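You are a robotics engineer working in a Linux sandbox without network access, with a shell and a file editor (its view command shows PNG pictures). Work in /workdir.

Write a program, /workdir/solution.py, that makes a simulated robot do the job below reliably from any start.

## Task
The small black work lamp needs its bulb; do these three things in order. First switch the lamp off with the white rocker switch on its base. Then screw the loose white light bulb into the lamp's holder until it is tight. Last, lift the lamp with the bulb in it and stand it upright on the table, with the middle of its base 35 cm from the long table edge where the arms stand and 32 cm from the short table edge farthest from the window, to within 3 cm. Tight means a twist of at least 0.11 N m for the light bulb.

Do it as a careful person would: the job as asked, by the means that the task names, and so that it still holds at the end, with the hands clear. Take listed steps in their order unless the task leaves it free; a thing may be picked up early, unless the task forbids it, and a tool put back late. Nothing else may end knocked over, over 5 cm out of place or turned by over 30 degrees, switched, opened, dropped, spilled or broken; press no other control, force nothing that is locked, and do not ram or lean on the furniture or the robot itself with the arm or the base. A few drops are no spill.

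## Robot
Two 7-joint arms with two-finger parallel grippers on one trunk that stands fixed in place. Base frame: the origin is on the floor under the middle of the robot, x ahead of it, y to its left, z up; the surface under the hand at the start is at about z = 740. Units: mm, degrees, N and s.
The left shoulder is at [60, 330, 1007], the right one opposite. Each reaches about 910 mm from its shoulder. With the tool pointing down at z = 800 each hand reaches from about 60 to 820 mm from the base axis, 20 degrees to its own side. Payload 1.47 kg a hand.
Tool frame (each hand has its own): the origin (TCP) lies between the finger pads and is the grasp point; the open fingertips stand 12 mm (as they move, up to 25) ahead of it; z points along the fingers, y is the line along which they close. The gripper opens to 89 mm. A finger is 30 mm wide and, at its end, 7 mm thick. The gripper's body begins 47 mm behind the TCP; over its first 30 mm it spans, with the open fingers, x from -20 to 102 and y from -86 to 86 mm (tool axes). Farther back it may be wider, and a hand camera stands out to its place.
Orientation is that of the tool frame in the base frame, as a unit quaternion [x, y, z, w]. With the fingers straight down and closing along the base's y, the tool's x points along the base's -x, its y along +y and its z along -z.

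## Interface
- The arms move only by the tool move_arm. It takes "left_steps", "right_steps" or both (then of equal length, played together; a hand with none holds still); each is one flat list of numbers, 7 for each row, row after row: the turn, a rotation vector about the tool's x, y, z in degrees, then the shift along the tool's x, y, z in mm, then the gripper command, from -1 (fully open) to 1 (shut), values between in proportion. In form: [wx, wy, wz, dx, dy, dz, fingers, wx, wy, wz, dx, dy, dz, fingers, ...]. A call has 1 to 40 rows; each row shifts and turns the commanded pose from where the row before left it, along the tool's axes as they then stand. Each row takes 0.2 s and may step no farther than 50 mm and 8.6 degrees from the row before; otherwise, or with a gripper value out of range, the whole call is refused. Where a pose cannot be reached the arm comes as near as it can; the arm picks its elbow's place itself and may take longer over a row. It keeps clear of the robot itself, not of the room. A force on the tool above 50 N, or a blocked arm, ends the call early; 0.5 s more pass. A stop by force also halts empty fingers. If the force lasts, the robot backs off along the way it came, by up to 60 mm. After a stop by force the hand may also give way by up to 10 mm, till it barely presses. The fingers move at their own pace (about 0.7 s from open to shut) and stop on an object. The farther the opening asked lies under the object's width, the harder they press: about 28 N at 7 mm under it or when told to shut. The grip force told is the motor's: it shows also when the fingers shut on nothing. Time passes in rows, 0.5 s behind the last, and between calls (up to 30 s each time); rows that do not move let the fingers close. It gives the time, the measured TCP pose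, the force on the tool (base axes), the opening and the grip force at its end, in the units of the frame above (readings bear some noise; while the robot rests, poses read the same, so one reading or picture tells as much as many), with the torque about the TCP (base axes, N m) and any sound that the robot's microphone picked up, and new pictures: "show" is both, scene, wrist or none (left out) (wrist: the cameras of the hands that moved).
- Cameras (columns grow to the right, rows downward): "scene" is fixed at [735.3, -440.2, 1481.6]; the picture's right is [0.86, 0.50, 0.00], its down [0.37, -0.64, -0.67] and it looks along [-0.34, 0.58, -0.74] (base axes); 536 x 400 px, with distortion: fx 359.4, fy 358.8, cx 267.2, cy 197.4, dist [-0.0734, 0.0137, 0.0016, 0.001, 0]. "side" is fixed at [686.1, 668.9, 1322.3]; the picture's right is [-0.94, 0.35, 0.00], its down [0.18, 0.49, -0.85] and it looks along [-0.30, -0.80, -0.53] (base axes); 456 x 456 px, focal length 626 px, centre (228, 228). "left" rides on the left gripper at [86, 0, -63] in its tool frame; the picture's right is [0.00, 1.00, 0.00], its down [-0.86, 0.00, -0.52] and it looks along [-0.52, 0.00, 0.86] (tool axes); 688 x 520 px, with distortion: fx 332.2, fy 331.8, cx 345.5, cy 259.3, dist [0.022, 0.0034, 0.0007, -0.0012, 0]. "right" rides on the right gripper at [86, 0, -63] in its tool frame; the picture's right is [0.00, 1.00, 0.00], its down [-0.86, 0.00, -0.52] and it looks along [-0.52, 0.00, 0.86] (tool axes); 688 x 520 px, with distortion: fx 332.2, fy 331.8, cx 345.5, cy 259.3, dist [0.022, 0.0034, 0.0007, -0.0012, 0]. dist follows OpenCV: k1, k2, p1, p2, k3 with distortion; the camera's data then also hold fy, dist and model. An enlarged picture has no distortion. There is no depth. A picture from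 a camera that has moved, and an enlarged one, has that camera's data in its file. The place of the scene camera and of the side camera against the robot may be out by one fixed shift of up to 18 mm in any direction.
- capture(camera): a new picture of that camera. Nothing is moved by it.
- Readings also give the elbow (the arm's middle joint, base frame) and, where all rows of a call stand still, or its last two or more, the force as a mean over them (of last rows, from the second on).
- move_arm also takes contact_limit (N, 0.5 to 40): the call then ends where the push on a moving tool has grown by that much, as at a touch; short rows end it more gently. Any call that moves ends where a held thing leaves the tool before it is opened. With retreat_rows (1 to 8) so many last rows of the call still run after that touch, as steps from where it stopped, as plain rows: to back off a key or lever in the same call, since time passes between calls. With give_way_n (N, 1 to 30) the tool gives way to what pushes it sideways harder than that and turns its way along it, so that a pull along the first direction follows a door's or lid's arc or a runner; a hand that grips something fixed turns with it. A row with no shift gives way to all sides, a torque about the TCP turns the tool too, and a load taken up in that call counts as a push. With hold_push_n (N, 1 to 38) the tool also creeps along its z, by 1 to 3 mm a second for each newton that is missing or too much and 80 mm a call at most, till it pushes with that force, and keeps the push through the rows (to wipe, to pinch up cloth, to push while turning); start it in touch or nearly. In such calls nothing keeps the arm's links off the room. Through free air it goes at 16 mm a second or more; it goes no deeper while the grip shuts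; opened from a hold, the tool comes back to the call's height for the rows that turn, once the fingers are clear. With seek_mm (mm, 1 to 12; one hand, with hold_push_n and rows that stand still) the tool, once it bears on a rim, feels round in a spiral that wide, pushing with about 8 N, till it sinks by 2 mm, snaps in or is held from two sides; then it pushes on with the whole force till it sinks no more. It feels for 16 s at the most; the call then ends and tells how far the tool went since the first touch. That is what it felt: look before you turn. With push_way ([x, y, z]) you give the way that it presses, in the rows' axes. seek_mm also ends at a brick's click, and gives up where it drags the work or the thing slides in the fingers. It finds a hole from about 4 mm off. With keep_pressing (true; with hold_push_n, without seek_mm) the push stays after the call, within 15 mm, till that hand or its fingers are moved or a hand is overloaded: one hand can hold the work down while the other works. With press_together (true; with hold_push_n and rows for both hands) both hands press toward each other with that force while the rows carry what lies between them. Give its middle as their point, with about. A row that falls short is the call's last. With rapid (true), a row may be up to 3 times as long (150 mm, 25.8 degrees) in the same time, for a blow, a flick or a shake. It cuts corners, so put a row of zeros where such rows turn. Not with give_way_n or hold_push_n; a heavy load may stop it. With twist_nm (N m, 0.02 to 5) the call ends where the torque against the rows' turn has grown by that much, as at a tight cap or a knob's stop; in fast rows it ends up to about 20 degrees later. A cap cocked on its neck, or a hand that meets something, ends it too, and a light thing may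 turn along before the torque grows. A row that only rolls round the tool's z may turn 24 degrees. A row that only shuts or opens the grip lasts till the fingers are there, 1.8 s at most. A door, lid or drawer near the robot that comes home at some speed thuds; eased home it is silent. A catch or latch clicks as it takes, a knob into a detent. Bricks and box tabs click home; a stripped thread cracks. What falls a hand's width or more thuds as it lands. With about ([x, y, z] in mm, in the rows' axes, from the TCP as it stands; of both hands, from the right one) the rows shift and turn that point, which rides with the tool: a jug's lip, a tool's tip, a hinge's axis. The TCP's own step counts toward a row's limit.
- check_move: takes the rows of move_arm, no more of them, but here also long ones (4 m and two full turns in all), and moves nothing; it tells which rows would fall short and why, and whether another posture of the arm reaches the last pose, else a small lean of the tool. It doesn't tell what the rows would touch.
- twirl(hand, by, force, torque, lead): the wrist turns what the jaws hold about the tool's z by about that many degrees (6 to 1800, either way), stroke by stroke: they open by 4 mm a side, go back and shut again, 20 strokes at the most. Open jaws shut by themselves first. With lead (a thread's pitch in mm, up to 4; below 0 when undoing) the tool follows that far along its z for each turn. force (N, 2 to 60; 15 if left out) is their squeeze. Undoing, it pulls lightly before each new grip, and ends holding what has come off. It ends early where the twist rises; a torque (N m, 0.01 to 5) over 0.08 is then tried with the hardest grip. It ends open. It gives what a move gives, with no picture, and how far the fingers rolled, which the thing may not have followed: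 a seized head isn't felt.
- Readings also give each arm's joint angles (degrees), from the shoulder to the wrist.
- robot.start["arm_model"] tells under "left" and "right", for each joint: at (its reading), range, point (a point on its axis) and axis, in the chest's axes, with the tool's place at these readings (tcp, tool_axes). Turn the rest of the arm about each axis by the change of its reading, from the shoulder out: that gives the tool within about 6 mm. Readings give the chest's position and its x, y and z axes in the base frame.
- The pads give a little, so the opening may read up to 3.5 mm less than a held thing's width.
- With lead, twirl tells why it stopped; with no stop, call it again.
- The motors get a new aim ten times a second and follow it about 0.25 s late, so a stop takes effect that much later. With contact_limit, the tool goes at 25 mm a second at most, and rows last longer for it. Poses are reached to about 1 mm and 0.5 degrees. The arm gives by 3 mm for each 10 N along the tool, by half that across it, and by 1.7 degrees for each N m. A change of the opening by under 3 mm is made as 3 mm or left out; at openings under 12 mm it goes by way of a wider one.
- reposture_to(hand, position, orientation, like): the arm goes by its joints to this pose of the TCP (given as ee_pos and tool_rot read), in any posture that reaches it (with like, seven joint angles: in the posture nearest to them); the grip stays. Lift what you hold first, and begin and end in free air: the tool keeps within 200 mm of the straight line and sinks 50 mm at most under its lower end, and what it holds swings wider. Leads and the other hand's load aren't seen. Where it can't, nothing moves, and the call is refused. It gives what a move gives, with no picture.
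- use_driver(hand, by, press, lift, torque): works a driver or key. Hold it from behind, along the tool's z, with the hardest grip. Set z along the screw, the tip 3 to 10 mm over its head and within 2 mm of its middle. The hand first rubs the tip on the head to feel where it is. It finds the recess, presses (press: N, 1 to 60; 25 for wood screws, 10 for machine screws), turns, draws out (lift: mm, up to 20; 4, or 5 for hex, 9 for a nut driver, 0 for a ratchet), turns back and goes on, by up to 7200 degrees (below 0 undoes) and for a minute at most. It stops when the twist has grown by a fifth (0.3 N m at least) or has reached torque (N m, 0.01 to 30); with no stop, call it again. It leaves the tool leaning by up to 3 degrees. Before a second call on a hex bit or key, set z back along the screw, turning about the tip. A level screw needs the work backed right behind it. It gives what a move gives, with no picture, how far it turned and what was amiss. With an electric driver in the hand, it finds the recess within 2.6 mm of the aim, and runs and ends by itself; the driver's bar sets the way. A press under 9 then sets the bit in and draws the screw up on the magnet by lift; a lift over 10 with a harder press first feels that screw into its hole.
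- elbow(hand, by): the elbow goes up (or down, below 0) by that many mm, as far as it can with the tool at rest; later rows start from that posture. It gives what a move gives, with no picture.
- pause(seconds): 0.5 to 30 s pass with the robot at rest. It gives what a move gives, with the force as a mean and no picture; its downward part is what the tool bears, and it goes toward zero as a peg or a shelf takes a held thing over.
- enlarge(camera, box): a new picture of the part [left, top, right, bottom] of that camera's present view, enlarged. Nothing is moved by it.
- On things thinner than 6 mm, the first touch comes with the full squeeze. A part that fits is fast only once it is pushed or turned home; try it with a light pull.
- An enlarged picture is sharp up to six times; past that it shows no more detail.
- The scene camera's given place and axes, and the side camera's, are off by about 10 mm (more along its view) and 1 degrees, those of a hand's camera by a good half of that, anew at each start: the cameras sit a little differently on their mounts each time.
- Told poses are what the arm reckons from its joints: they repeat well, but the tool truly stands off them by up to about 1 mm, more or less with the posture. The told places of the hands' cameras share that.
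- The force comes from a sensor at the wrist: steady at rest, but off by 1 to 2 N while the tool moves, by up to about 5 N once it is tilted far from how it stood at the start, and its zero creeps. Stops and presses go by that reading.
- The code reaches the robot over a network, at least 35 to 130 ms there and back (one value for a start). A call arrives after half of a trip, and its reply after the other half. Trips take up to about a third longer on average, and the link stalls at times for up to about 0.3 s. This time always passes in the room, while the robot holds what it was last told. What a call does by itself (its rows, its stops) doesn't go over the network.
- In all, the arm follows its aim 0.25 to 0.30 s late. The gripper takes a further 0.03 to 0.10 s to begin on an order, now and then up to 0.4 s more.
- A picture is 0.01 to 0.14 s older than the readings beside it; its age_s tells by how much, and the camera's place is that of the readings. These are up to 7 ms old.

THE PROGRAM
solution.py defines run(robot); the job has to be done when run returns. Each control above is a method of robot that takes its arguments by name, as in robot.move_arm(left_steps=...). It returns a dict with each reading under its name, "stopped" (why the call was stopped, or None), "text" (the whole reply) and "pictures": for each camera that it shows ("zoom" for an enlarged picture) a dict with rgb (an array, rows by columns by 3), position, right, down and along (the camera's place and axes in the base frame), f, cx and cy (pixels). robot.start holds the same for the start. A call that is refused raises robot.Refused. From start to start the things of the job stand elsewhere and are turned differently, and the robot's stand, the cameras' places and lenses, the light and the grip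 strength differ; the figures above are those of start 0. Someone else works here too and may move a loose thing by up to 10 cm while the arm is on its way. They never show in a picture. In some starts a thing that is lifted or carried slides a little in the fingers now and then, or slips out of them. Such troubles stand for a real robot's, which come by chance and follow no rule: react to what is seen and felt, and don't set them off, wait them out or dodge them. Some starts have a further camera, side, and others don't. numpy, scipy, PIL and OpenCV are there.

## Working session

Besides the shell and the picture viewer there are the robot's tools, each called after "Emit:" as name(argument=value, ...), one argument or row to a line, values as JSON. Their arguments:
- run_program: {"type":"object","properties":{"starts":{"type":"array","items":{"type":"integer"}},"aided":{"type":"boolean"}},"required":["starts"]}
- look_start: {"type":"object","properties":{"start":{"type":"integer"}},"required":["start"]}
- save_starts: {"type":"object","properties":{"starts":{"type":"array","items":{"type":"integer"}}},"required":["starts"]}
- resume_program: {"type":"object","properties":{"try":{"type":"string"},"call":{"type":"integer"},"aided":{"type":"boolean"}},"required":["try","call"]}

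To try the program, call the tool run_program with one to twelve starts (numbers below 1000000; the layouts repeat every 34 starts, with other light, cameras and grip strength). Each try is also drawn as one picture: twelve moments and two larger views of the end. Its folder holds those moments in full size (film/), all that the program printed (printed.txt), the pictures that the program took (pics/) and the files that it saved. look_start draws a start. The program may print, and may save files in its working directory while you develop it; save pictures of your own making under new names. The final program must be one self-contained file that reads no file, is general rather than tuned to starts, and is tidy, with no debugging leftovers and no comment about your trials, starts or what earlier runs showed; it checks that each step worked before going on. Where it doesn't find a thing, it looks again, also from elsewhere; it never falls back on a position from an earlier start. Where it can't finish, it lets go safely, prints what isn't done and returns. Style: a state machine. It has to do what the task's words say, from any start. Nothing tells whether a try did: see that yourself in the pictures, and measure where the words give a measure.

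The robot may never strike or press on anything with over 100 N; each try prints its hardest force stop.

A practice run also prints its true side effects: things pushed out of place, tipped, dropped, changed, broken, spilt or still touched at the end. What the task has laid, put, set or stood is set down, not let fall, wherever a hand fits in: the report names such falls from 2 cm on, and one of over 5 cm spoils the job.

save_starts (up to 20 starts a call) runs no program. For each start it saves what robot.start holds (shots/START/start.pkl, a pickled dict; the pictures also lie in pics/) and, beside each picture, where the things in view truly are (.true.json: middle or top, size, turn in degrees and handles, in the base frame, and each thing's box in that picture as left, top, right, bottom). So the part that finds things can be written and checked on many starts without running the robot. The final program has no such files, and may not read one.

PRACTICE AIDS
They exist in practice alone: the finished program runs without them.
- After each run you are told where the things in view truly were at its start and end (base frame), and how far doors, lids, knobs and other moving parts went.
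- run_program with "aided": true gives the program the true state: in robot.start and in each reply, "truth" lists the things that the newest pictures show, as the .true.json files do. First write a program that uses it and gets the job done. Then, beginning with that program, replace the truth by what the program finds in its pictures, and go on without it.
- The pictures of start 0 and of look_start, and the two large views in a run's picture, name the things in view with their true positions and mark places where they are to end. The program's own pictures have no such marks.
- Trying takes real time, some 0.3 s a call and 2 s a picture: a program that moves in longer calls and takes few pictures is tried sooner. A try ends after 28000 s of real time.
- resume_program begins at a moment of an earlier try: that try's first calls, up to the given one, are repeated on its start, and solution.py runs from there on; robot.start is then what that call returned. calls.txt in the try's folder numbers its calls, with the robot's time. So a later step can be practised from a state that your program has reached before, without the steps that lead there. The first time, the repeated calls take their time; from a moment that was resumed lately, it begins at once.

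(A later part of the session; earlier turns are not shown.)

```bash
cd /workdir && cat src/k_job.py
```

```text
# ---------------------------------------------------------------- the job

PRESS_FORCES, OUTWARD_DRAG = (14, 25, 38), 0.3
PUSH = 9.0
SNUG_TWIST, TIGHT_TWIST = 0.11, 0.17
TIGHTENING_STEP, TIGHTENING_STEPS = 2.5, 8
PATIENCE = 12


class Job:
    """Each state is a method that does one step, checks it, and gives the next state. Trouble leads to `recover`."""

    def __init__(self, robot):
        readings = dict(robot.start)
        self.arms = [Arm(robot, readings, side) for side in ("left", "right")]
        self.planner = Planner(self.arms)
        self.sight = Sight(self.arms, self.planner)
        self.switched_off = self.inserted = self.tight = self.placed = self.clicked = False
        self.arm = self.held_bulb = self.held_lamp = None
        self.goal = self.socket_side = self.unwound_yaws = self.picked_at = self.stroke = self.way = None
        self.screwed = 0.0
        self.count = Counter()

    def run(self):
        state = self.survey
        while state and self.count["troubles"] < PATIENCE + 4:
            try:
                state = state()
            except Trouble as trouble:
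                print(f"{state.__name__}: {trouble}")
                self.count["troubles"] += 1
                state = self.recover
        steps = {"switching the lamp off": self.switched_off, "screwing the bulb in": self.tight,
                 "standing the lamp at its place": self.placed}
        undone = [step for step, done in steps.items() if not done]
        print(f"Not done: {', '.join(undone)}." if undone else "The job is done.")

    # ---- helpers

    @property
    def foot(self):
        return self.sight.lamp.pose.origin

    @property
    def patient(self):
        return max(self.count["troubles"], self.count["carries"]) < PATIENCE

    @property
    def free_arms(self):
        return [arm for arm in self.arms if not len(arm.load)]

    def near_arms(self, point):
        return sorted(self.arms, key=lambda arm: np.linalg.norm(arm.shoulder - point) - 200 * (arm is self.arm))

    def approach(self, options, opening, **how):
        option = self.planner.approach(options, opening, **how)
        self.arm = option.arm
        return option

    def take_hold(self, width, what):
        if abs(self.arm.grip(SHUT) - width) > 4.5:
            raise Trouble(f"the {what} is not between the fingers")

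    def note_held_bulb(self, pose):
        """Notes where the bulb is while the hand has it; None when the hand has it no more."""
        self.held_bulb = pose and self.arm.pose.relative(pose)
        self.arm.load = self.held_bulb.place(BULB.hull) if pose else np.zeros((0, 3))

    def measure_held_bulb(self, view):
        last = self.arm.pose.absolute(self.held_bulb)
        pose = self.sight.measure_bulb(view, [last, held_bulb_guess(view, self.arm.pose, last.axes)], 2)
        self.note_held_bulb(pose)
        return pose

    def measure_held_lamp(self):
        """Notes how the lamp hangs in the fingers, and gives how far it has sunk since the last look."""
        last = self.arm.pose.absolute(self.held_lamp)
        lamp = fit_lamp(self.arm.view(last.place(LAMP.hull)), last, 12, [Thing(BULB, last.shifted(SEATED * last.axes[:, 2]))])
        aloft = lamp.support > 0.55 and lamp.pose.origin[2] > TABLE_Z + LAMP_LIFT - 15
        if not aloft or abs(self.arm.read("width") - HOLDER_WIDTH) > 4.5:
            raise Trouble("the lamp slid in the fingers")
        self.held_lamp = self.arm.pose.relative(lamp.pose)
        return last.origin[2] - lamp.pose.origin[2]

    def bear_down(self, unloaded, push):
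        """Presses the lamp straight onto the table, so that it neither turns along nor tilts."""
        for _ in range(5):
            excess = self.arm.read("force") - unloaded - push * UP
            if np.linalg.norm(excess) < 2.2:
                return
            self.arm.move([self.arm.pose.shifted(np.clip(excess * [0.25, 0.25, 0.5], -3, 3))], 1.5)

    def twist(self, degrees, rate, **stops):
        """Turns the held bulb clockwise and follows its thread down; tells whether the turn was stopped."""
        start = self.arm.pose
        angles = np.linspace(0, degrees, int(np.ceil(degrees / rate)) + 1)[1:]
        stopped = self.arm.move([start.turned(-a, start.origin).shifted(-a / 360 * PITCH * UP) for a in angles], **stops)
        self.screwed -= np.degrees(turn_vector(self.arm.pose.axes @ start.axes.T)[2])
        return bool(stopped)

    def tighten(self, unloaded, untwisted):
        """Turns on in small steps, pressing harder at each; tells whether the wrist came to feel a tight bulb at rest."""
        for step in range(TIGHTENING_STEPS):
            self.bear_down(unloaded, PUSH + 1.5 * step)
            self.twist(TIGHTENING_STEP, TIGHTENING_STEP / 2)
            if (self.arm.read("ft_torque") - untwisted)[2] > TIGHT_TWIST:
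                return True
        return False

    def next_step(self):
        if not self.switched_off:
            return self.press_switch
        if not self.inserted:
            return self.insert_bulb if self.held_bulb else self.pick_bulb
        return self.inspect_lamp if self.tight else self.reach_bulb

    # ---- states: finding the things

    def survey(self):
        sight = self.sight
        sight.survey(self.free_arms)
        (bare, likeness), (crowned, crown) = (best_place([lamp_likeness(view, GRID, with_bulb) for view in sight.surveyed])
                                              for with_bulb in (False, True))
        if max(likeness, crown) < 0.3:
            raise Trouble("the lamp was not found")
        self.inserted = crown > 0.62 and not self.held_bulb
        sight.things.clear()
        if self.inserted:
            sight.expect_assembled(crowned, (INSERTED + SEATED) / 2)
        else:
            sight.expect("lamp", Pose(bare, UPRIGHT))
            self.tight, self.screwed = False, 0.0
        return self.study_lamp

    def study_lamp(self):
        sight = self.sight
        fits = [sight.measure_lamp(sight.look_at_lamp([arm], side + np.array([0, 15, -15, 30, -30])))
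                for arm in self.free_arms[::-1] for side in (185, 255)]
        offness = sight.read_switch(fits) / len(fits)
        if self.count["presses"] and abs(offness) > 0.15:
            self.switched_off = offness > 0
        if self.goal is None:
            self.goal, self.socket_side = measure_table(sight.views)
        turns = unwinding_turns(sight.latest(len(fits)), self.foot, sight.yaw, self.socket_side)
        self.unwound_yaws = [sight.yaw + degrees for degrees in turns]
        return self.next_step() if self.inserted or self.held_bulb else self.find_bulb

    def find_bulb(self):
        self.sight.find_bulb()
        return self.next_step()

    # ---- states: the switch

    def press_switch(self):
        planned = self.foot
        options = press_options(self.planner, self.free_arms, planned, self.sight.yaw)
        arm, (ready, pressed), _ = self.planner.approach(options, SHUT, margins=(10, 2, 6))
        self.sight.measure_lamp(arm)
        if np.linalg.norm(self.foot - planned) > 8:
            raise Trouble("the lamp has moved")
        above = pressed.shifted(self.foot - planned + 9 * UP)
        arm.creep([above])
        arm.settle(above)
        self.clicked = arm.press_down(PRESS_FORCES[min(self.count["presses"], 2)], OUTWARD_DRAG * heading(self.sight.yaw))
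        self.count["presses"] += 1
        arm.go([ready], 15)
        self.sight.expect("lamp", self.sight.lamp.pose)
        return self.check_switch

    def check_switch(self):
        sight = self.sight
        offness = sight.read_switch([sight.measure_lamp(sight.look_at_switch(self.planner.working))])
        self.switched_off = offness > (-0.1 if self.clicked else max(0.3 - 0.1 * self.count["presses"], 0.0))
        if not self.switched_off and self.count["presses"] >= len(PRESS_FORCES):
            raise Trouble("the switch is still on")
        return self.next_step()

    # ---- states: the bulb

    def pick_bulb(self):
        planned = self.sight.bulb.pose
        options = pick_options(self.planner, self.near_arms(planned.origin), planned, self.foot)
        arm, (_, grasp, lifted, *_), _ = self.approach(options, AJAR, margins=(2 if self.count["troubles"] else 15, 3, 3))
        bulb = self.sight.measure_bulb(arm.view(self.sight.bulb.hull), [planned], 8)
        grasp = grasp.shifted(bulb.origin - planned.origin)
        arm.creep([grasp.shifted(-45 * grasp.axes[:, 2]), grasp])
        arm.settle(grasp)
        self.take_hold(2 * GLOBE_RADIUS, "bulb")
        del self.sight.things["bulb"]
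        self.picked_at = on_table(bulb.origin)
        self.note_held_bulb(bulb)
        arm.go([lifted], 20)
        return self.insert_bulb

    def insert_bulb(self):
        arm, sight = self.arm, self.sight
        self.measure_held_bulb(arm.view(arm.pose.place(1.3 * arm.load)))
        wanted = azimuth(arm.pose.axes[:, 0]) - 35 * (self.count["insertions"] % 3)
        options = [Option(arm, insertion(self.held_bulb, self.foot, side), side)
                   for side in sorted(SIDES, key=lambda side: abs(wrap(side - wanted)))]
        side = self.approach(options, 2 * GLOBE_RADIUS, step=25).detail
        self.measure_held_bulb(arm.view(arm.pose.place(1.3 * arm.load)))
        mouth = self.foot + RIM_HEIGHT * UP
        for _ in range(4):
            arm.creep([holding(self.held_bulb, on_table(mouth, HOVER_HEIGHT), side)])
            view = arm.view(np.r_[sight.lamp.hull, arm.pose.place(arm.load)])
            bulb = self.measure_held_bulb(view)
            lamp = Fit(view, LAMP, [sight.lamp.pose], 10, screens=[Thing(BULB, bulb)])
            if lamp.support < 0.55:
                raise Trouble("the holder is not where it was expected")
            mouth = lamp.pose.place(RIM_HEIGHT * UP)
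            miss = (mouth - bulb.place(-CAP_DEPTH * UP)) * [1, 1, 0]
            if np.linalg.norm(miss) < 1.5 and bulb.axes[2, 2] > np.cos(np.radians(1.5)):
                break
        self.count["insertions"] += 1
        aim = arm.pose.shifted(miss)
        arm.move([aim.shifted(-2 * UP), aim.shifted(-32 * UP)], 2, contact_limit=6)
        height = arm.pose.place(self.held_bulb.origin)[2] - TABLE_Z
        if height > INSERTED + 4:
            raise Trouble("the cap did not go into the holder")
        arm.grip(AJAR)
        self.note_held_bulb(None)
        sight.expect_assembled(self.foot, INSERTED)
        sight.measure_assembled(arm)
        self.inserted = True
        return self.reach_bulb

    def reach_bulb(self):
        globe = self.sight.bulb.pose.origin
        self.stroke = self.approach(stroke_options(self.planner, self.near_arms(globe), globe), AJAR).detail
        return self.grip_bulb

    def grip_bulb(self):
        self.sight.measure_assembled(self.arm)
        self.arm.settle(swing(self.stroke, self.sight.bulb.pose.origin)[0])
        return self.screw_bulb

    def screw_bulb(self):
        arm = self.arm
        unloaded, untwisted = arm.force_at_rest(), arm.read("ft_torque")
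        self.take_hold(2 * GLOBE_RADIUS, "bulb")
        self.bear_down(unloaded, PUSH)
        stopped = self.twist(self.stroke.span - TIGHTENING_STEPS * TIGHTENING_STEP, 5, twist_nm=SNUG_TWIST)
        snug = stopped or (arm.read("ft_torque") - untwisted)[2] > SNUG_TWIST
        firm = snug and self.tighten(unloaded, untwisted)
        arm.grip(AJAR)
        if firm:
            self.tight = self.sight.measure_assembled(arm)[1] < SEATED + (3.0 if self.screwed > 650 else 1.5)
            if not self.tight:
                raise Trouble("the bulb binds before it is seated")
            return self.inspect_lamp
        if self.screwed > 1100:
            raise Trouble("the bulb does not get tight")
        arm.go(swing(self.stroke, self.sight.bulb.pose.origin)[:1])
        return self.grip_bulb

    # ---- states: the lamp

    def inspect_lamp(self):
        lamp, _ = self.sight.measure_assembled(self.sight.look_at_switch(self.near_arms(self.foot)))
        if self.sight.read_switch([lamp]) < -0.15:
            raise Trouble("the switch looks on again")
        upright = lamp.pose.axes[2, 2] > np.cos(np.radians(2.5))
        self.placed = self.count["carries"] > 0 and upright and np.linalg.norm(self.foot - self.goal) < 12
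        return self.finish if self.placed or not self.patient else self.lift_lamp

    def lift_lamp(self):
        planned, winding = self.foot, self.unwound_yaws[0] - self.sight.yaw
        options = carry_options(self.near_arms((planned + self.goal) / 2), planned, self.goal, winding)
        arm, (_, take, lifted, *way, _, _), _ = self.approach(options, AJAR)
        self.sight.measure_assembled(arm)
        take, lifted = take.shifted(self.foot - planned), lifted.shifted(self.foot - planned)
        arm.creep([take])
        arm.settle(take)
        self.take_hold(HOLDER_WIDTH, "holder")
        self.held_lamp = arm.pose.relative(self.sight.lamp.pose)
        arm.go([lifted], 8)
        self.count["carries"] += 1
        self.measure_held_lamp()
        self.way = path([arm.pose, *way], 5, 3)
        return self.carry_lamp

    def carry_lamp(self):
        """Carries the lamp a short way on, and looks whether it has slid; a stop without a slide is a tug of the cord."""
        arm = self.arm
        start, stretch, self.way = arm.pose, self.way[:8], self.way[8:]
        stopped = arm.move(stretch, 6.5, 4, contact_limit=3.5)
        if self.measure_held_lamp() < 2 and stopped:
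            arm.go(path([arm.pose, start], 5, 3)[:4], 6.5, 4)
            self.count["tugs"] += 1
            if self.count["tugs"] % 2 == 0:
                self.unwound_yaws.reverse()
            raise Trouble("the lamp was held back on its way")
        return self.carry_lamp if self.way else self.set_lamp_down

    def set_lamp_down(self):
        arm, held, self.held_lamp = self.arm, self.held_lamp, None
        arm.move([Pose(on_table(arm.pose.origin, HOLDER_GRIP_HEIGHT - 8), arm.pose.axes)], 2, contact_limit=10)
        arm.grip(AJAR)
        self.sight.yaw += azimuth(-arm.pose.axes[:, 2]) % 360 - azimuth(-held.axes[2]) % 360
        self.sight.expect_assembled(on_table(arm.pose.origin), SEATED)
        arm.creep([stepped_back(arm.pose)])
        return self.inspect_lamp

    # ---- states: after trouble, and at the end

    def recover(self):
        if self.held_lamp:
            return self.set_lamp_down
        if self.held_bulb and abs(self.arm.grip(SHUT) - 2 * GLOBE_RADIUS) > 6:
            self.note_held_bulb(None)
        for arm in self.arms:
            if arm in self.free_arms and 20 < arm.read("width") < AJAR - 5:
                arm.grip(AJAR)
            self.planner.park(arm)
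        if self.patient:
            return self.survey
        return self.put_bulb_back if self.held_bulb else None

    def put_bulb_back(self):
        options = [Option(self.arm, [holding(self.held_bulb, self.picked_at + (CAP_DEPTH + up) * UP, side) for up in (40, -5)])
                   for side in SIDES]
        arm, (_, down), _ = self.approach(options, 2 * GLOBE_RADIUS, step=25)
        arm.move([down], 2, contact_limit=4)
        arm.grip(AJAR)
        self.note_held_bulb(None)
        return self.finish

    def finish(self):
        for arm in self.arms:
            self.planner.park(arm)


def run(robot):
    Job(robot).run()
```

```bash
cd /workdir && cat src/i_sight.py; cat hoop.py; cat pl.py; cat build.sh
```

```text
# ---------------------------------------------------------------- seeing

STATIONS = [((300, 170, -15), (450, 160, 8), (430, 170, 25)), ((290, 200, -5), (400, 240, 14), (480, 150, 22))]


def looking(arm, target, side, dip, distance, roll):
    """The option of looking down at `target` from azimuth `side`, the camera rolled about its line of sight."""
    sight = -heading(side) * np.cos(np.radians(dip)) - UP * np.sin(np.radians(dip))
    axes = turn(np.radians(roll) * sight) @ leaning(side, CAMERA_DIP - dip)
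    return Option(arm, [Pose(target - distance * sight - axes @ CAMERA_PLACE, axes)])


def fit_lamp(view, guess, search, screens=()):
    """The lamp's fit near `guess`; where that is poor, the lamp is also sought leaning to any side."""
    fits = [Fit(view, LAMP, [guess], search, 2.0, screens)]
    if fits[0].support < 0.6:
        holder = guess.place(HOLDER_GRIP_HEIGHT * UP)
        tilts = [turn(np.radians(7) * axis) @ guess.axes for axis in heading(np.arange(0, 360, 45.0))]
        fits.append(Fit(view, LAMP, [Pose(holder - HOLDER_GRIP_HEIGHT * axes[:, 2], axes) for axes in tilts], search, 3.0, screens))
    return max(fits, key=lambda fit: fit.support)


class Sight:
    """What the cameras have found out about the lamp, the bulb and the room."""

    def __init__(self, arms, planner):
        self.arms, self.planner, self.things = arms, planner, planner.things
        self.views, self.surveyed, self.sighted = planner.room.views, [], []
        self.looks, self.surveys = Counter(), 0
        self.yaw = 0.0
        for arm in arms:
            planner.room.add(View(arm.readings["pictures"][arm.side], arm.mount, arm.hand))

    @property
    def lamp(self):
        return self.things["lamp"]

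    @property
    def bulb(self):
        return self.things["bulb"]

    def latest(self, count):
        return list(self.views)[-count:]

    def expect(self, name, pose):
        self.things[name] = Thing(LAMP if name == "lamp" else BULB, pose)
        self.planner.room.leave_out(pose.origin, 50 if name == "lamp" else 40)

    def expect_assembled(self, foot, height):
        self.expect("lamp", Pose(foot, UPRIGHT))
        self.expect("bulb", Pose(foot + height * UP, UPRIGHT))

    def survey(self, arms):
        """Looks over the table from six stations, from other ones every second time."""
        self.surveys += 1
        for (x, y, lean), sign in itertools.product(STATIONS[1 - self.surveys % 2], (1, -1)):
            arm = max(arms, key=lambda arm: sign * arm.shoulder[1])
            station = Pose(on_table((x, sign * y), 335), leaning(180, lean))
            self.planner.approach([Option(arm, [station])], OPEN, alone=len(arms) == 1)
            self.planner.room.add(arm.view())
        self.surveyed = self.latest(6)

    def look(self, arms, target, sides):
        """Brings one of the hands' cameras to look at `target` from one of the azimuths `sides`; gives that arm."""
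        options = [looking(arm, target, side, dip, distance, roll) for distance in (240, 300) for side in sides
                   for dip in (50, 58) for roll in (0, 30, -30) for arm in arms]
        arm = self.planner.approach(options, OPEN, margins=(20, 25, 25)).arm
        self.planner.room.add(arm.view())
        return arm

    def look_at_lamp(self, arms, sides):
        return self.look(arms, self.lamp.pose.place(33 * UP), sides)

    def look_at_switch(self, arms):
        sides = sorted(range(90, 271, 15), key=lambda side: abs(abs(wrap(side - self.yaw)) - 70) + abs(side - 220) / 4)
        return self.look_at_lamp(arms, sides[:5])

    def measure_lamp(self, arm):
        """Measures the standing lamp from where the hand is, which also improves the cameras' calibration."""
        screens = [thing for thing in self.things.values() if thing is not self.lamp]
        fit = Fit(arm.view(self.lamp.hull), LAMP, [self.lamp.pose], 20, screens=screens)
        if fit.support < 0.6:
            raise Trouble("the lamp is not where it was expected")
        shift = (fit.pose.origin - self.lamp.pose.origin) * [1, 1, 0]
        if self.looks[arm] >= 2 and np.linalg.norm(shift) > 6:
            self.expect("lamp", self.lamp.pose.shifted(shift))
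        if not self.lamp.sightings:
            self.sighted.append(self.lamp)
        self.lamp.sightings.append(fit)
        self.looks[arm] += 1
        calibrate([each.mount for each in self.arms], self.sighted)
        return fit

    def read_switch(self, fits):
        """Notes how the lamp is turned, and gives how much its rocker looks switched off."""
        reading = read_rocker(fits)
        if not reading:
            raise Trouble("the switch was not seen")
        self.yaw += wrap(reading[0] - self.yaw)
        return reading[1]

    def measure_bulb(self, view, guesses, search):
        """Measures the bulb while it is out of the lamp, on the table or in the hand."""
        fit = max((Fit(view, BULB, [guess], search, 5.0, [self.lamp]) for guess in guesses), key=lambda fit: fit.support)
        if fit.support < 0.55:
            raise Trouble("the bulb is not where it was expected")
        return fit.pose

    def find_bulb(self):
        """Finds the loose bulb, standing or lying, in the last survey and measures it from near by."""
        found = [(*best_place([globe_likeness(view, GRID + height * UP) for view in self.surveyed]), height)
                 for height in (CAP_DEPTH, GLOBE_RADIUS)]
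        foot, likeness, height = max(found, key=lambda place: place[1])
        if likeness < 0.3:
            raise Trouble("the bulb was not found")
        globe = foot + height * UP
        self.expect("bulb", Pose(globe, UPRIGHT))
        wanted = (225, 170, 260, 130)[(self.surveys - 1) % 4]
        arm = self.look(self.arms, globe, sorted(range(120, 271, 15), key=lambda side: abs(side - wanted)))
        view = arm.view(on_table(globe) + np.r_[80 * heading(np.arange(0, 360, 45.0)), [110 * UP]])
        self.expect("bulb", self.measure_bulb(view, loose_bulb_guesses(view, globe), 8))
        self.planner.room.leave_out(self.bulb.pose.place(-55 * UP), 28)

    def measure_assembled(self, arm):
        """Measures the lamp with the bulb in its holder; gives the lamp's fit and the height of the globe."""
        view = arm.view(np.r_[self.lamp.hull, self.bulb.hull])
        lamp = fit_lamp(view, self.lamp.pose, 15, [self.bulb])
        if lamp.support < 0.55:
            raise Trouble("the lamp is not where it was expected")
        guess = Pose(lamp.pose.place((self.bulb.pose.origin[2] - TABLE_Z) * UP), lamp.pose.axes)
        bulb = Fit(view, BULB, [guess], 8, 2.0, [Thing(LAMP, lamp.pose)])
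        if bulb.support < 0.5:
            raise Trouble("the bulb is not in the holder")
        height = lamp.pose.local(bulb.pose.place(-45 * UP))[2] + 45
        foot = on_table(lamp.pose.place(HOLDER_GRIP_HEIGHT * UP))
        self.expect_assembled(foot if np.linalg.norm(foot - self.lamp.pose.origin) > 2.5 else self.lamp.pose.origin, height)
        return lamp, height
from S import *
pl=np.array([(-13,-38,7),(-17,-55,10),(-24,-67,30),(-33,-65,50),(-39,-55,62),(-44,-40,68),(-48,-20,69),(-48,0,64),(-42,16,55),(-33,30,44),(-22,42,30),(-8,52,10)],float)
cord=np.concatenate([np.linspace(a,b,6) for a,b in zip(pl,pl[1:])])
bulb=Thing(BULB,Pose(153.5*UP,UPRIGHT)); lamp=Thing(LAMP,Pose(0*UP,UPRIGHT))
from scipy.spatial import cKDTree as K
def dense(w):
    g=Gripper(w); p=g.points; return p
for op in (72,56):
  G=dense(op); G2=dense(36)
  for lean,h,off in [(65,78,0),(55,78,0),(60,80,4),(55,80,5),(50,80,8),(45,80,10),(55,85,6),(50,85,10),(60,86,4)]:
    out=[]
    for side in (150,180,210,250):
        take=Pose(h*UP+off*heading(side),leaning(side,lean)); way=[take.shifted(-d*take.axes[:,2]) for d in range(0,90,4)]
        P=np.concatenate([p.place(G) for p in way]+[take.place(G2)])
        out.append(round(K(P).query(cord)[0].min()-3.3))
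    print(op,(lean,h,off),'cord',out,'bulb %.0f'%bulb.distance(P).min(),'final %.0f'%bulb.distance(take.place(G)).min(),'low %.0f'%P[:,2].min())
# offline planning feasibility
import S,sys,time,glob; from S import *; from truth import things,start
H=np.load('runs/018_start21/heights.npy'); T0=np.array([630,-120])
class Rb:
    class Refused(Exception): pass
def setup(s,lamp=None,yaw=None,bulb=None):
    r=Rb(); r.start=start(s); t=things(s); j=Job(r); T=np.array(t['table corner']['top'],float)
    room=j.planner.room; hh=ndimage.shift(H,(T[:2]-T0)/6,order=0,mode='nearest'); room.heights=lambda:hh
    j.goal=T+[0,40,0]
    j.planner.things['lamp']=Thing(LAMP,Pose(on_table(t['work lamp']['centre'] if lamp is None else T[:2]+lamp),UPRIGHT))
    j.planner.things['bulb']=Thing(BULB,Pose(on_table(t['light bulb']['centre'] if bulb is None else T[:2]+bulb,CAP_DEPTH),UPRIGHT))
    j.yaw=(t['work lamp']['yaw']-90 if yaw is None else yaw)
    ex=(j.yaw-68)%360; j.unwound_yaw=j.yaw+(90-ex if ex<290 else 450-ex)
    return j
def first(j,options,opening,margins=(10,4,6)):
    g=Gripper(opening).points; t=time.time(); n=0
    for k,o in enumerate(options):
        if j.planner.fits(o,g,margins):
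            n+=1
            if j.planner.fresh_way(o,g)[1]: return o,f"{o.arm.side[0]} {n}/{k} room{j.planner.gaps(o.poses,g)[0].min():.0f} {time.time()-t:.0f}s"
    return None,f'NONE({n}) {time.time()-t:.0f}s'
def lean(p): return 'L%.0f/%.0f/%.0f'%(np.degrees(np.arccos(-p.axes[2,2])),azimuth(-p.axes[:,2])%360,azimuth(p.axes[:,0])%360)
def test(j,name):
    out=[name]
    o,m=first(j,press_options(j.planner,j.arms,j.foot,j.yaw),SHUT,(10,2,6)); out+=['| press',m,o and lean(o.poses[0])]
    o,m=first(j,pick_options(j.planner,j.near_arms(j.sight.bulb.pose.origin),j.sight.bulb.pose,j.foot),AJAR,(15,5,3)); out+=['| pick',m,o and lean(o.poses[0])]
    j.planner.things['bulb']=Thing(BULB,Pose(j.foot+160*UP,UPRIGHT))
    o,m=first(j,stroke_options(j.planner,j.near_arms(j.foot),j.foot+160*UP),AJAR); out+=['| str',m,o and '%d/%d/%d'%o.detail]
    j.yaw-=15
    o,m=first(j,carry_options(j.near_arms(j.foot),j.foot,j.goal,j.unwound_yaw-j.yaw),AJAR); out+=['| carry',m,o and '%s>%s w%.0f %s'%(lean(o.poses[1])[:-4],lean(o.poses[-1])[4:7],j.unwound_yaw-j.yaw,'' if np.linalg.norm(on_table(o.poses[-2].origin)-j.goal)<1 else 'SHORT%.0f'%np.linalg.norm(on_table(o.poses[-2].origin)-j.goal))]
    print(*out,flush=True)
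if __name__=='__main__':
    for s in eval(sys.argv[1]): test(setup(s),f'{s:2d}')
#!/bin/bash
cd /workdir; cat src/*.py > S.py
if [ "$1" = final ]; then cp S.py solution.py; else
ST=$(python - <<'P'
import re
s=open('/workdir/src/k_job.py').read(); s=s[s.index('# ---- states'):]
print([n for n in re.findall(r'def (\w+)\(self\):',s) if n!='next_step'])
P
)
(cat S.py; echo "_STATES=$ST"; cat harness.py) > solution.py; fi
python -c "import solution"
python smoke.py | tail -1; rm -f pics.pkl fits.pkl heights.npy; python -m pyflakes S.py 2>/dev/null | head
```

```bash
cd /workdir && cat src/d_fit.py src/b_view.py
```

```text
def globe_rim(eye, radius):
    """Points and tangents of the outline that a globe round the origin has from `eye`."""
    sight, share = unit(eye), radius / np.linalg.norm(eye, axis=-1, keepdims=True)
    a, angles = unit(np.cross(sight, [0.6, 0.8, 0.0])), np.radians(np.arange(0, 360, 6.0))[:, None]
    out = np.cos(angles) * a + np.sin(angles) * np.cross(sight, a)
    return radius * (share * sight + np.sqrt(1 - share ** 2) * out), np.cross(sight, out)


class Shape:
    """A solid of revolution: its outline (height, radius), its crisp circles, and a globe round the origin.

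    `flanks` are the ranges of height over which its sides show as edges; `marks` are two heights on its axis.
    """

    def __init__(self, outline, circles, flanks, marks, globe=0.0):
        self.heights, self.radii = np.array(outline, float).T
        self.circles, self.flanks, self.globe = circles, flanks, globe
        self.marks = np.outer(marks, UP)
        height, radius = np.mgrid[-150:200, 0:150]
        self.field = ndimage.distance_transform_edt((radius > self.radius(height)) & (np.hypot(height, radius) >= globe))
        rings = [*outline, *((globe * np.sin(a), globe * np.cos(a)) for a in np.radians([0, 45, 85]) if globe)]
        self.hull = np.concatenate([r * heading(np.arange(0, 360, 30.0)) + h * UP for h, r in rings])

    def radius(self, height):
        return np.interp(height, self.heights, self.radii, left=-1, right=-1)

    def distance(self, points):
        cells = [points[..., 2] + 150, np.hypot(points[..., 0], points[..., 1])]
        return ndimage.map_coordinates(self.field, cells, order=1, mode="nearest")

    def hides(self, points, eye):
        ray = points[..., None, :] + np.arange(0.5, 130.0, 2.0)[:, None] * unit(eye - points)[..., None, :]
        inside = np.hypot(ray[..., 0], ray[..., 1]) < self.radius(ray[..., 2]) - 0.7
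        return (inside | (np.linalg.norm(ray, axis=-1) < self.globe - 0.7)).any(-1)

    def contour(self, eye):
        """Points and tangents of the edges that are seen from `eye`, all in the solid's own frame."""
        points, tangents = [], []
        for height, radius in self.circles:
            out = heading(np.linspace(0, 360, int(20 + radius), endpoint=False))
            points.append(radius * out + height * UP)
            tangents.append(np.cross(UP, out))
        for low, high in self.flanks:
            height = np.arange(low, high, 2.5)
            radius = self.radius(height)
            slope = self.radius(height + 0.5) - self.radius(height - 0.5)
            cosine = (radius + slope * (eye[2] - height)) / np.hypot(*eye[:2])
            seen = np.abs(cosine) < 1
            for sign in (-1, 1):
                out = heading(azimuth(eye) + sign * np.degrees(np.arccos(cosine[seen])))
                points.append(radius[seen, None] * out + height[seen, None] * UP)
                tangents.append(unit(slope[seen, None] * out + UP))
        if self.globe:
            rim, along = globe_rim(eye, self.globe)
            free = (rim[:, 2] > self.heights[-1]) & ~self.hides(rim, 2 * rim - eye)
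            points.append(rim[free])
            tangents.append(along[free])
        points, tangents = np.concatenate(points), np.concatenate(tangents)
        seen = ~self.hides(points, eye)
        return points[seen], tangents[seen]


RIM_HEIGHT, CAP_DEPTH, GLOBE_RADIUS = 101.0, 78.3, 26.9
INSERTED, SEATED, PITCH = 161.5, 154.3, 3.6
HOLDER_WIDTH, HOLDER_GRIP_HEIGHT = 36.6, 78.0
UPRIGHT, LYING_TILT = np.eye(3), 78.3
GLOBE_STEPS = np.arange(-24.0, 24.1, 0.7)
LAMP = Shape([(0, 38.5), (13, 38.5), (16, 5), (53.4, 5), (53.5, 18.3), (RIM_HEIGHT, 18.3)], flanks=[(56, 99)],
             circles=[(RIM_HEIGHT, 18.35), (RIM_HEIGHT, 13.5), (53.5, 18.3), (1, 38.5), (12.7, 38.5)], marks=(10, RIM_HEIGHT))
BULB = Shape([(-CAP_DEPTH, 12.0), (-53.1, 12.5), (-44, 13.8), (-34, 18.2), (-29, 19.8), (-15, 22.3)], globe=GLOBE_RADIUS,
             flanks=[(-71, -54), (-52, -18)], circles=[(-53.1, 12.4), (-72.7, 12.0)], marks=(0, -60))


class Thing:
    """A shape at rest in one place, and what the cameras saw of it there."""

    def __init__(self, shape, pose):
        self.shape, self.pose, self.sightings = shape, pose, []

    @property
    def hull(self):
        return self.pose.place(self.shape.hull)

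    def distance(self, points):
        return self.shape.distance(self.pose.local(points))

    def hides(self, points, eye):
        return self.shape.hides(self.pose.local(points), self.pose.local(eye))


class Edges:
    """The edges in a picture, at the scale that things have near `point`."""

    def __init__(self, view, point):
        self.view = view
        self.scale = view.f / np.linalg.norm(point - view.eye)
        blurred = cv2.GaussianBlur(np.dstack([view.light, 1.5 * view.blueness]), (0, 0), max(0.25 * self.scale, 0.5))
        self.slopes = [cv2.Sobel(blurred, cv2.CV_32F, *order) * self.scale / 8 for order in ((1, 0), (0, 1))]

    def strength(self, uv, normals):
        across = sum(self.view.pixels(self.slopes[k], uv) * normals[..., k, None] for k in (0, 1))
        return np.linalg.norm(across, axis=-1)

    def merit(self, uv, normals):
        """How well each contour lies on edges that stand out from the texture beside them."""
        on, left, right = (np.tanh(self.strength(uv + d * self.scale * normals, normals) / 0.15) for d in (0, -2.5, 2.5))
        return np.sum(on - (left + right) / 2, axis=-1) / max(uv.shape[-2], 50)

    def globe(self, middle, spread):
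        """The likeliest centre of the globe on a grid round the pose `middle`; `spread` holds the steps along its axes."""
        view, merits = self.view, []
        centres = middle.place(np.array(list(itertools.product(*spread))))
        for part in np.array_split(centres[:, None], len(spread[0])):
            uv = view.project(part + globe_rim(view.eye - part, GLOBE_RADIUS)[0])
            merits.append(self.merit(uv, unit(uv - view.project(part))))
        return centres[np.concatenate(merits).argmax()]

    def bulb_merit(self, pose):
        points, tangents = BULB.contour(pose.local(self.view.eye))
        return self.merit(*self.view.outline(pose.place(points), tangents @ pose.axes.T))


def loose_bulb_guesses(view, seen):
    """The likeliest poses of a standing and of a lying bulb whose globe shows about in the direction of `seen`."""
    lying = [about_z(side) @ turn([0.0, np.radians(LYING_TILT), 0.0]) for side in range(0, 360, 3)]
    for height, attitudes in ((CAP_DEPTH, [UPRIGHT]), (GLOBE_RADIUS, lying)):
        middle = seen + (view.eye - seen) * (TABLE_Z + height - seen[2]) / (view.eye[2] - seen[2])
        edges = Edges(view, middle)
        globe = edges.globe(Pose(middle, UPRIGHT), [GLOBE_STEPS, GLOBE_STEPS, (-3, 0, 3)])
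        yield max((Pose(globe, axes) for axes in attitudes), key=edges.bulb_merit)


def held_bulb_guess(view, tool, axes):
    """The likeliest pose of a bulb that may have slid in the fingers: first of its globe, then of its neck."""
    edges = Edges(view, tool.origin)
    globe = edges.globe(tool, [GLOBE_STEPS, (-1.2, 0, 1.2), GLOBE_STEPS])
    sight, found = unit(view.eye - globe), []
    rolls = np.array([turn(a * sight) for a in np.radians(np.arange(-35, 35.1))])
    for pitch in np.radians(np.arange(-36, 36.1, 1.5)):
        pitched = turn(pitch * unit(np.cross(sight, axes[:, 2]))) @ axes
        points, tangents = BULB.contour((view.eye - globe) @ pitched)
        merit = edges.merit(*view.outline(globe + points @ (rolls @ pitched).swapaxes(1, 2), tangents @ (rolls @ pitched).swapaxes(1, 2)))
        found.append((merit.max(), rolls[merit.argmax()] @ pitched))
    return Pose(globe, max(found, key=lambda entry: entry[0])[1])


class Fit:
    """A shape laid onto the edges of one picture.

    It is sought within `search` mm of the guessed poses and may tilt by about `tilt` degrees; the things in
    `screens` may hide parts of it. `support` is the share of its contour on which an edge was found.
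    """

    def __init__(self, view, shape, guesses, search, tilt=1.0, screens=()):
        self.view, self.shape, self.screens = view, shape, screens
        edges = Edges(view, guesses[0].origin)
        self.scale = edges.scale
        self.pose = guess = max((self.slide(edges, guess, search) for guess in guesses), key=lambda found: found[0])[1]
        for reach in (3.0, 2.0, 1.2, 1.0):
            self.snap(edges, reach)
            self.settle(guess, tilt)
        self.support = np.sum(np.abs(self.misses(self.pose)) < 0.5) / max(self.count, 50)

    @property
    def pose(self):
        """Kept relative to the camera, so that it follows when the camera's calibration gets better."""
        eye, axes = self.view.camera()
        return Pose(eye + self.relative.origin @ axes, axes.T @ self.relative.axes)

    @pose.setter
    def pose(self, pose):
        eye, axes = self.view.camera()
        self.relative = Pose(axes @ (pose.origin - eye), axes @ pose.axes)

    def trace(self, pose):
        """The contour's points in sight, their pixels and its normals there."""
        points, tangents = self.shape.contour(pose.local(self.view.eye))
        uv, normals = self.view.outline(pose.place(points), tangents @ pose.axes.T)
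        seen = np.all((uv > 3) & (uv < self.view.size - 4), axis=1)
        for thing in (self.view.hand, *self.screens):
            seen &= ~thing.hides(pose.place(points), self.view.eye)
        return points[seen], uv[seen], normals[seen]

    def slide(self, edges, guess, search):
        steps = np.arange(-search, search + 0.1, 0.6)
        shifts = np.stack(np.meshgrid(steps, steps), -1).reshape(-1, 1, 2)
        eye, axes = self.view.camera()
        best = -1.0, guess
        for farther in np.arange(-(search // 4), search // 4 + 1) * 4.0:
            pose = guess.shifted(farther * unit(guess.origin - eye))
            points, uv, normals = self.trace(pose)
            depth = (pose.place(points) - eye) @ axes[2]
            score = np.concatenate([edges.merit(uv + self.view.f * row / depth[:, None], normals)
                                    for row in np.array_split(shifts, 8)])
            if score.max() > best[0]:
                best = score.max(), pose.shifted(shifts[score.argmax(), 0] @ axes[:2])
        return best

    def snap(self, edges, reach):
        points, uv, normals = self.trace(self.pose)
        offsets = np.arange(-reach, reach + 0.01, 0.1)
        line = uv[:, None] + self.scale * offsets[:, None] * normals[:, None]
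        strength = edges.strength(line, normals[:, None])
        peak = np.argmax(strength * np.exp(-(offsets / reach) ** 2), axis=1)
        rows = np.arange(len(uv))
        for _ in range(4):
            around = np.clip(peak[:, None] + [-1, 0, 1], 0, len(offsets) - 1)
            peak = around[rows, strength[rows[:, None], around].argmax(1)]
        good = (strength[rows, peak] > 0.05) & (peak > 0) & (peak < len(offsets) - 1)
        self.count = len(uv)
        self.points, self.normals, self.found = points[good], normals[good], line[rows, peak][good]

    def misses(self, pose):
        """How far, in mm, the edges found lie from the shape at that pose."""
        return np.sum((self.view.project(pose.place(self.points)) - self.found) * self.normals, axis=1) / self.scale

    def settle(self, guess, tilt):
        start = self.pose

        def moved(x):
            return Pose(start.origin + x[:3], turn(np.radians(x[3:])) @ start.axes)

        def residuals(x):
            pose = moved(x)
            drift = np.degrees(turn_vector(pose.axes @ guess.axes.T))
            return np.r_[soften(self.misses(pose) / 0.3), (pose.origin - guess.origin) / 5, drift / tilt]

        self.pose = moved(least_squares(residuals, np.zeros(6), max_nfev=15).x)


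def calibrate(mounts, things):
    """Finds the cameras' mounting errors and the things' places that agree best with all sightings."""
    usual = np.array([4, 4, 10, 0.008, 0.008, 0.008])
    split = 6 * len(mounts)

    def residuals(x):
        trial = {id(mount): error * usual for mount, error in zip(mounts, x[:split].reshape(-1, 6))}
        out = [x[:split]]
        for thing, shift in zip(things, x[split:].reshape(-1, 2)):
            marks = thing.pose.place(thing.shape.marks) + np.r_[shift, 0]
            for fit in thing.sightings:
                eye, axes = fit.view.camera(trial[id(fit.view.mount)])
                misses = (marks - eye) @ axes.T - fit.relative.place(thing.shape.marks)
                out.append(np.ravel(misses / [0.5, 0.5, 1.0]))
        return np.concatenate(out)

    guess = np.r_[np.ravel(np.divide(mounts, usual)), np.zeros(2 * len(things))]
    x = least_squares(residuals, guess, loss="soft_l1", f_scale=2.0, max_nfev=60).x
    for mount, error in zip(mounts, x[:split].reshape(-1, 6)):
        mount[:] = error * usual
    for thing, shift in zip(things, x[split:].reshape(-1, 2)):
        thing.pose = thing.pose.shifted(np.r_[shift, 0])


# ---------------------------------------------------------------- pictures

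class View:
    """A hand camera's picture without distortion.

    `light` and `blueness` are measured against the table's wood, and `ground` marks bare wood or carpet.
    `mount` is that camera's estimated error (shift, turn); `hand` is the gripper, which hides a part of the scene.
    """

    def __init__(self, picture, mount, hand):
        self.mount, self.hand = mount, hand
        self.told_eye = np.array(picture["position"], float)
        self.told_axes = unit(np.array([picture["right"], picture["down"], picture["along"]], float))
        self.f, self.centre = picture["f"], np.array([picture["cx"], picture["cy"]])
        rgb = picture["rgb"]
        if "dist" in picture:
            ideal = np.array([[self.f, 0, self.centre[0]], [0, self.f, self.centre[1]], [0, 0, 1]])
            real = ideal.copy()
            real[1, 1] = picture["fy"]
            maps = cv2.initUndistortRectifyMap(real, np.array(picture["dist"], float), None, ideal, rgb.shape[1::-1], cv2.CV_32F)
            rgb = cv2.remap(rgb, *maps, cv2.INTER_LINEAR, borderMode=cv2.BORDER_REPLICATE)
        self.size = np.array(rgb.shape[1::-1])
        red, green, blue = cv2.split(np.log(cv2.GaussianBlur(rgb.astype(np.float32), (0, 0), 0.8) + 6))
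        self.light, self.blueness, greenness = (red + green + blue) / 3, blue - red, green - (red + blue) / 2
        wood = (self.blueness < -0.3) & (self.blueness > -0.8) & (greenness > 0.04) & (self.light > 4.2)
        if wood.sum() < 500:
            wood = self.blueness <= np.percentile(self.blueness, 20)
        self.light -= np.median(self.light[wood])
        self.blueness -= np.percentile(self.blueness[wood], 40)
        greenness -= np.median(greenness[wood])
        self.ground = (np.abs(self.blueness) < 0.19) & (np.abs(greenness + 0.02) < 0.07) & (self.light > -0.9)

    def camera(self, mount=None):
        mount = self.mount if mount is None else mount
        return self.told_eye + mount[:3] @ self.told_axes, turn(mount[3:]) @ self.told_axes

    @property
    def eye(self):
        return self.camera()[0]

    def project(self, points, mount=None):
        eye, axes = self.camera(mount)
        local = (points - eye) @ axes.T
        return self.centre + self.f * local[..., :2] / np.maximum(local[..., 2:], 1e-3)

    def outline(self, points, tangents):
        """The pixels of a contour, and its normals in the picture."""
        uv = self.project(points)
        return uv, unit(self.project(points + 0.1 * tangents) - uv)[..., ::-1] * [1, -1]

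    def pixels(self, image, uv, outside=0.0):
        flat = np.clip(uv.reshape(-1, 2), -9, 9999).astype(np.float32)
        padded = np.concatenate([flat, np.zeros((1024 - len(flat) % 1024, 2), np.float32)]).reshape(-1, 1024, 2)
        values = cv2.remap(image, padded, None, cv2.INTER_LINEAR, borderValue=(outside,) * 3)
        return values.reshape((-1,) + image.shape[2:])[:len(flat)].reshape(uv.shape[:-1] + image.shape[2:])

    def sample(self, image, points, outside=0.0):
        return self.pixels(image, self.project(points), outside)

    @property
    def pale(self):
        return ramp(self.blueness, 0.10, 0.24) * ramp(self.light, -0.55, -0.3)

    @property
    def dark(self):
        return ramp(-self.light, 0.35, 0.7) * ramp(self.blueness, 0.05, 0.2)
```

```bash
cd /workdir && ls runs | tail -20; cat lg.py | head -60; cat vf.py; python lg.py 029 294788 s | head -60
```

```text
027_start10227
027_start10228
027_start10229
027_start10231
028_start10200
028_start10202
028_start10218
028_start10219
028_start10229
028_start10230
028_start10231
028_start10232
029_start294788
029_start409648
029_start704178
029_start779449
029_start834506
029_start836618
029_start896125
029_start947723
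import sys,glob,re
d=sorted(glob.glob(f'runs/{sys.argv[1]}_start{sys.argv[2]}'))[0]
o=sys.argv[3] if len(sys.argv)>3 else ''
L=open(glob.glob(d+'/**/log.txt',recursive=True)[0]).read().split('\n')
if len(sys.argv)>4: L=eval('L['+sys.argv[4]+']')
for l in L:
    if 'c' not in o and l.startswith(' c') and not('STOP' in l and 's' in o): continue
    if 'q' not in o: l=re.sub(r' q\[[^\]]*\]','',l)
    if 't' not in o: l=re.sub(r' T\[\S+ \S+ ',' Tz[',l)
    print(l[:200])
# vf.py RUN START idx[,idx..] [cols] [width] -> v/a.png
import sys,glob,pickle,cv2,numpy as np
def load(run,start):
    d=sorted(glob.glob(f'runs/{run}_start{start}'))[0]
    P=pickle.load(open(glob.glob(d+'/**/pics.pkl',recursive=True)[0],'rb'))
    for p in P: p['rgb']=cv2.imdecode(p['png'],1)[...,::-1].copy()
    return P
def draw(p,fits=True):
    im=p['rgb'][...,::-1].copy()
    if fits:
        for uv,ed in p.get('fits',[]):
            for u in uv: cv2.circle(im,tuple(np.round(u).astype(int)),1,(0,0,255),-1)
            for u in ed: cv2.circle(im,tuple(np.round(u).astype(int)),1,(0,255,0),-1)
    return im
def sheet(ims,cols,w,out='v/a.png'):
    ims=[cv2.resize(i,(w,int(w*i.shape[0]/i.shape[1])),interpolation=cv2.INTER_AREA) for i in ims]
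    h=max(i.shape[0] for i in ims); ims=[np.pad(i,((0,h-i.shape[0]),(0,0),(0,0))) for i in ims]
    while len(ims)%cols: ims.append(np.zeros_like(ims[0]))
    cv2.imwrite(out,np.vstack([np.hstack(ims[k:k+cols]) for k in range(0,len(ims),cols)]))
if __name__=='__main__':
    P=load(sys.argv[1],sys.argv[2])
    idx=range(len(P)) if sys.argv[3]=='all' else [int(i) for i in sys.argv[3].split(',')]
    cols=int(sys.argv[4]) if len(sys.argv)>4 else 2; w=int(sys.argv[5]) if len(sys.argv)>5 else 600
    ims=[]
    for i in idx:
        im=draw(P[i],len(sys.argv)<7); cv2.putText(im,f"{i} {P[i]['state']} c{P[i]['call']}",(5,22),0,0.7,(0,255,255),2); ims.append(im)
    sheet(ims,cols,w)
cwd /workdir/runs/029_start294788 ['stopped', 'text', 'clock', 'chest position', 'chest axes', 'truth', 'pictures', 'arm_model']
  TRUTH switch 10.0
  TRUTH work lamp [598.0, 92.0, 790.0] yaw 47.0 tilt 0
  TRUTH light bulb [600.0, -100.0, 792.0] yaw -90.0 tilt 0
== survey cpu1 mem138
  option left lean15 side360 cam180 None gaps [188 150 320] cpu1
  option right lean15 side360 cam180 None gaps [189 150 320] cpu2
  option left lean8 side180 cam180 None gaps [225 150 321] cpu2
  option right lean8 side180 cam180 None gaps [244 150 321] cpu3
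  option left lean25 side180 cam180 None gaps [239 150 318] cpu4
  option right lean25 side180 cam180 None gaps [248 150 318] cpu4
  place [600.0 96.0 740.0] 0.93
  place [604.0 116.0 740.0] 0.26
== study_lamp cpu6 mem294
  option right lean9 side185 cam185 None gaps [69 72 154] cpu7
  fit LAMP [600.5 95.7 738.6] ax[-0.4 -0.6] sup0.83/204 pic 7
  obs lamp [598.6 94.2 740.0] mount [-0.0 0.3 -2.2]
  option right lean9 side255 cam255 None gaps [106 72 154] cpu11
  fit LAMP [597.1 93.9 740.6] ax[0.1 -0.4] sup0.90/203 pic 9
  obs lamp [598.2 93.0 740.0] mount [-0.8 0.3 -2.2]
  option left lean9 side185 cam185 None gaps [80 72 154] cpu15
  fit LAMP [598.6 94.0 738.1] ax[-0.4 -0.0] sup0.84/203 pic 11
  obs lamp [598.2 93.1 740.0] mount [-0.7 1.5 -1.6]
  option left lean9 side255 cam255 None gaps [105 72 154] cpu19
  fit LAMP [598.3 91.1 740.4] ax[-0.2 -0.2] sup0.91/203 pic 13
  obs lamp [598.9 92.5 740.0] mount [-1.2 2.6 -0.6]
  rocker [317.00 -1.29]
  goal [631.8 -82.3 740.0] unwind -159
== find_bulb cpu24 mem325
  place [604.0 -100.0 740.0] 0.97
  place [652.0 -88.0 740.0] 0.80
  option right lean9 side225 cam225 None gaps [159 113 199] cpu26
  fit BULB [601.3 -98.9 817.5] ax[0.4 0.0] sup0.91/116 pic 15
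  fit BULB [624.8 -81.1 776.5] ax[-52.1 -21.6] sup0.16/120 pic 15
== press_switch cpu27 mem326
  option left lean20 side240 cam302 None gaps [80 6 15] cpu30
  fit LAMP [599.3 92.0 739.9] ax[-0.1 -0.3] sup0.86/123 pic 16
  obs lamp [599.1 92.4 740.0] mount [-1.3 3.1 -0.5]
  TRUTH switch 9.9
  TRUTH switch 9.6
  TRUTH switch 9.4
  TRUTH switch 8.2
  TRUTH switch -10.0
== check_switch cpu32 mem328
  option left lean9 side240 cam240 None gaps [125 72 154] cpu33
  fit LAMP [599.3 92.5 740.2] ax[-0.1 -0.1] sup0.88/203 pic 18
  obs lamp [599.2 92.4 740.0] mount [-1.3 3.2 -0.4]
  rocker [319.00 0.33]
== pick_bulb cpu36 mem337
  option right lean20 side240 cam240 None gaps [62 10 55] cpu37
  fit BULB [601.6 -99.0 817.7] ax[0.2 0.1] sup0.93/119 pic 19
  TRUTH light bulb [600.0, -100.0, 919.0] yaw -90.0 tilt 1
== insert_bulb cpu37 mem337
  fit BULB [602.4 -99.4 944.2] ax[0.6 -0.2] sup0.93/113 pic 20
  fit BULB [602.4 -99.4 944.2] ax[0.6 -0.2] sup0.94/114 pic 20
  TRUTH light bulb [597.0, 92.0, 920.0] yaw -91.0 tilt 3
  option right lean20 side238 cam240 [240] gaps [62 33 134] cpu38
  fit BULB [599.1 91.9 945.5] ax[3.2 -1.7] sup0.91/114 pic 21
  fit BULB [599.1 91.9 945.5] ax[3.2 -1.7] sup0.93/115 pic 21
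  TRUTH light bulb [598.0, 92.0, 901.0] yaw -90.0 tilt 0Traceback (most recent call last):
  File "/workdir/lg.py", line 10, in <module>
    print(l[:200])
    ~~~~~^^^^^^^^^
BrokenPipeError: [Errno 32] Broken pipe
```

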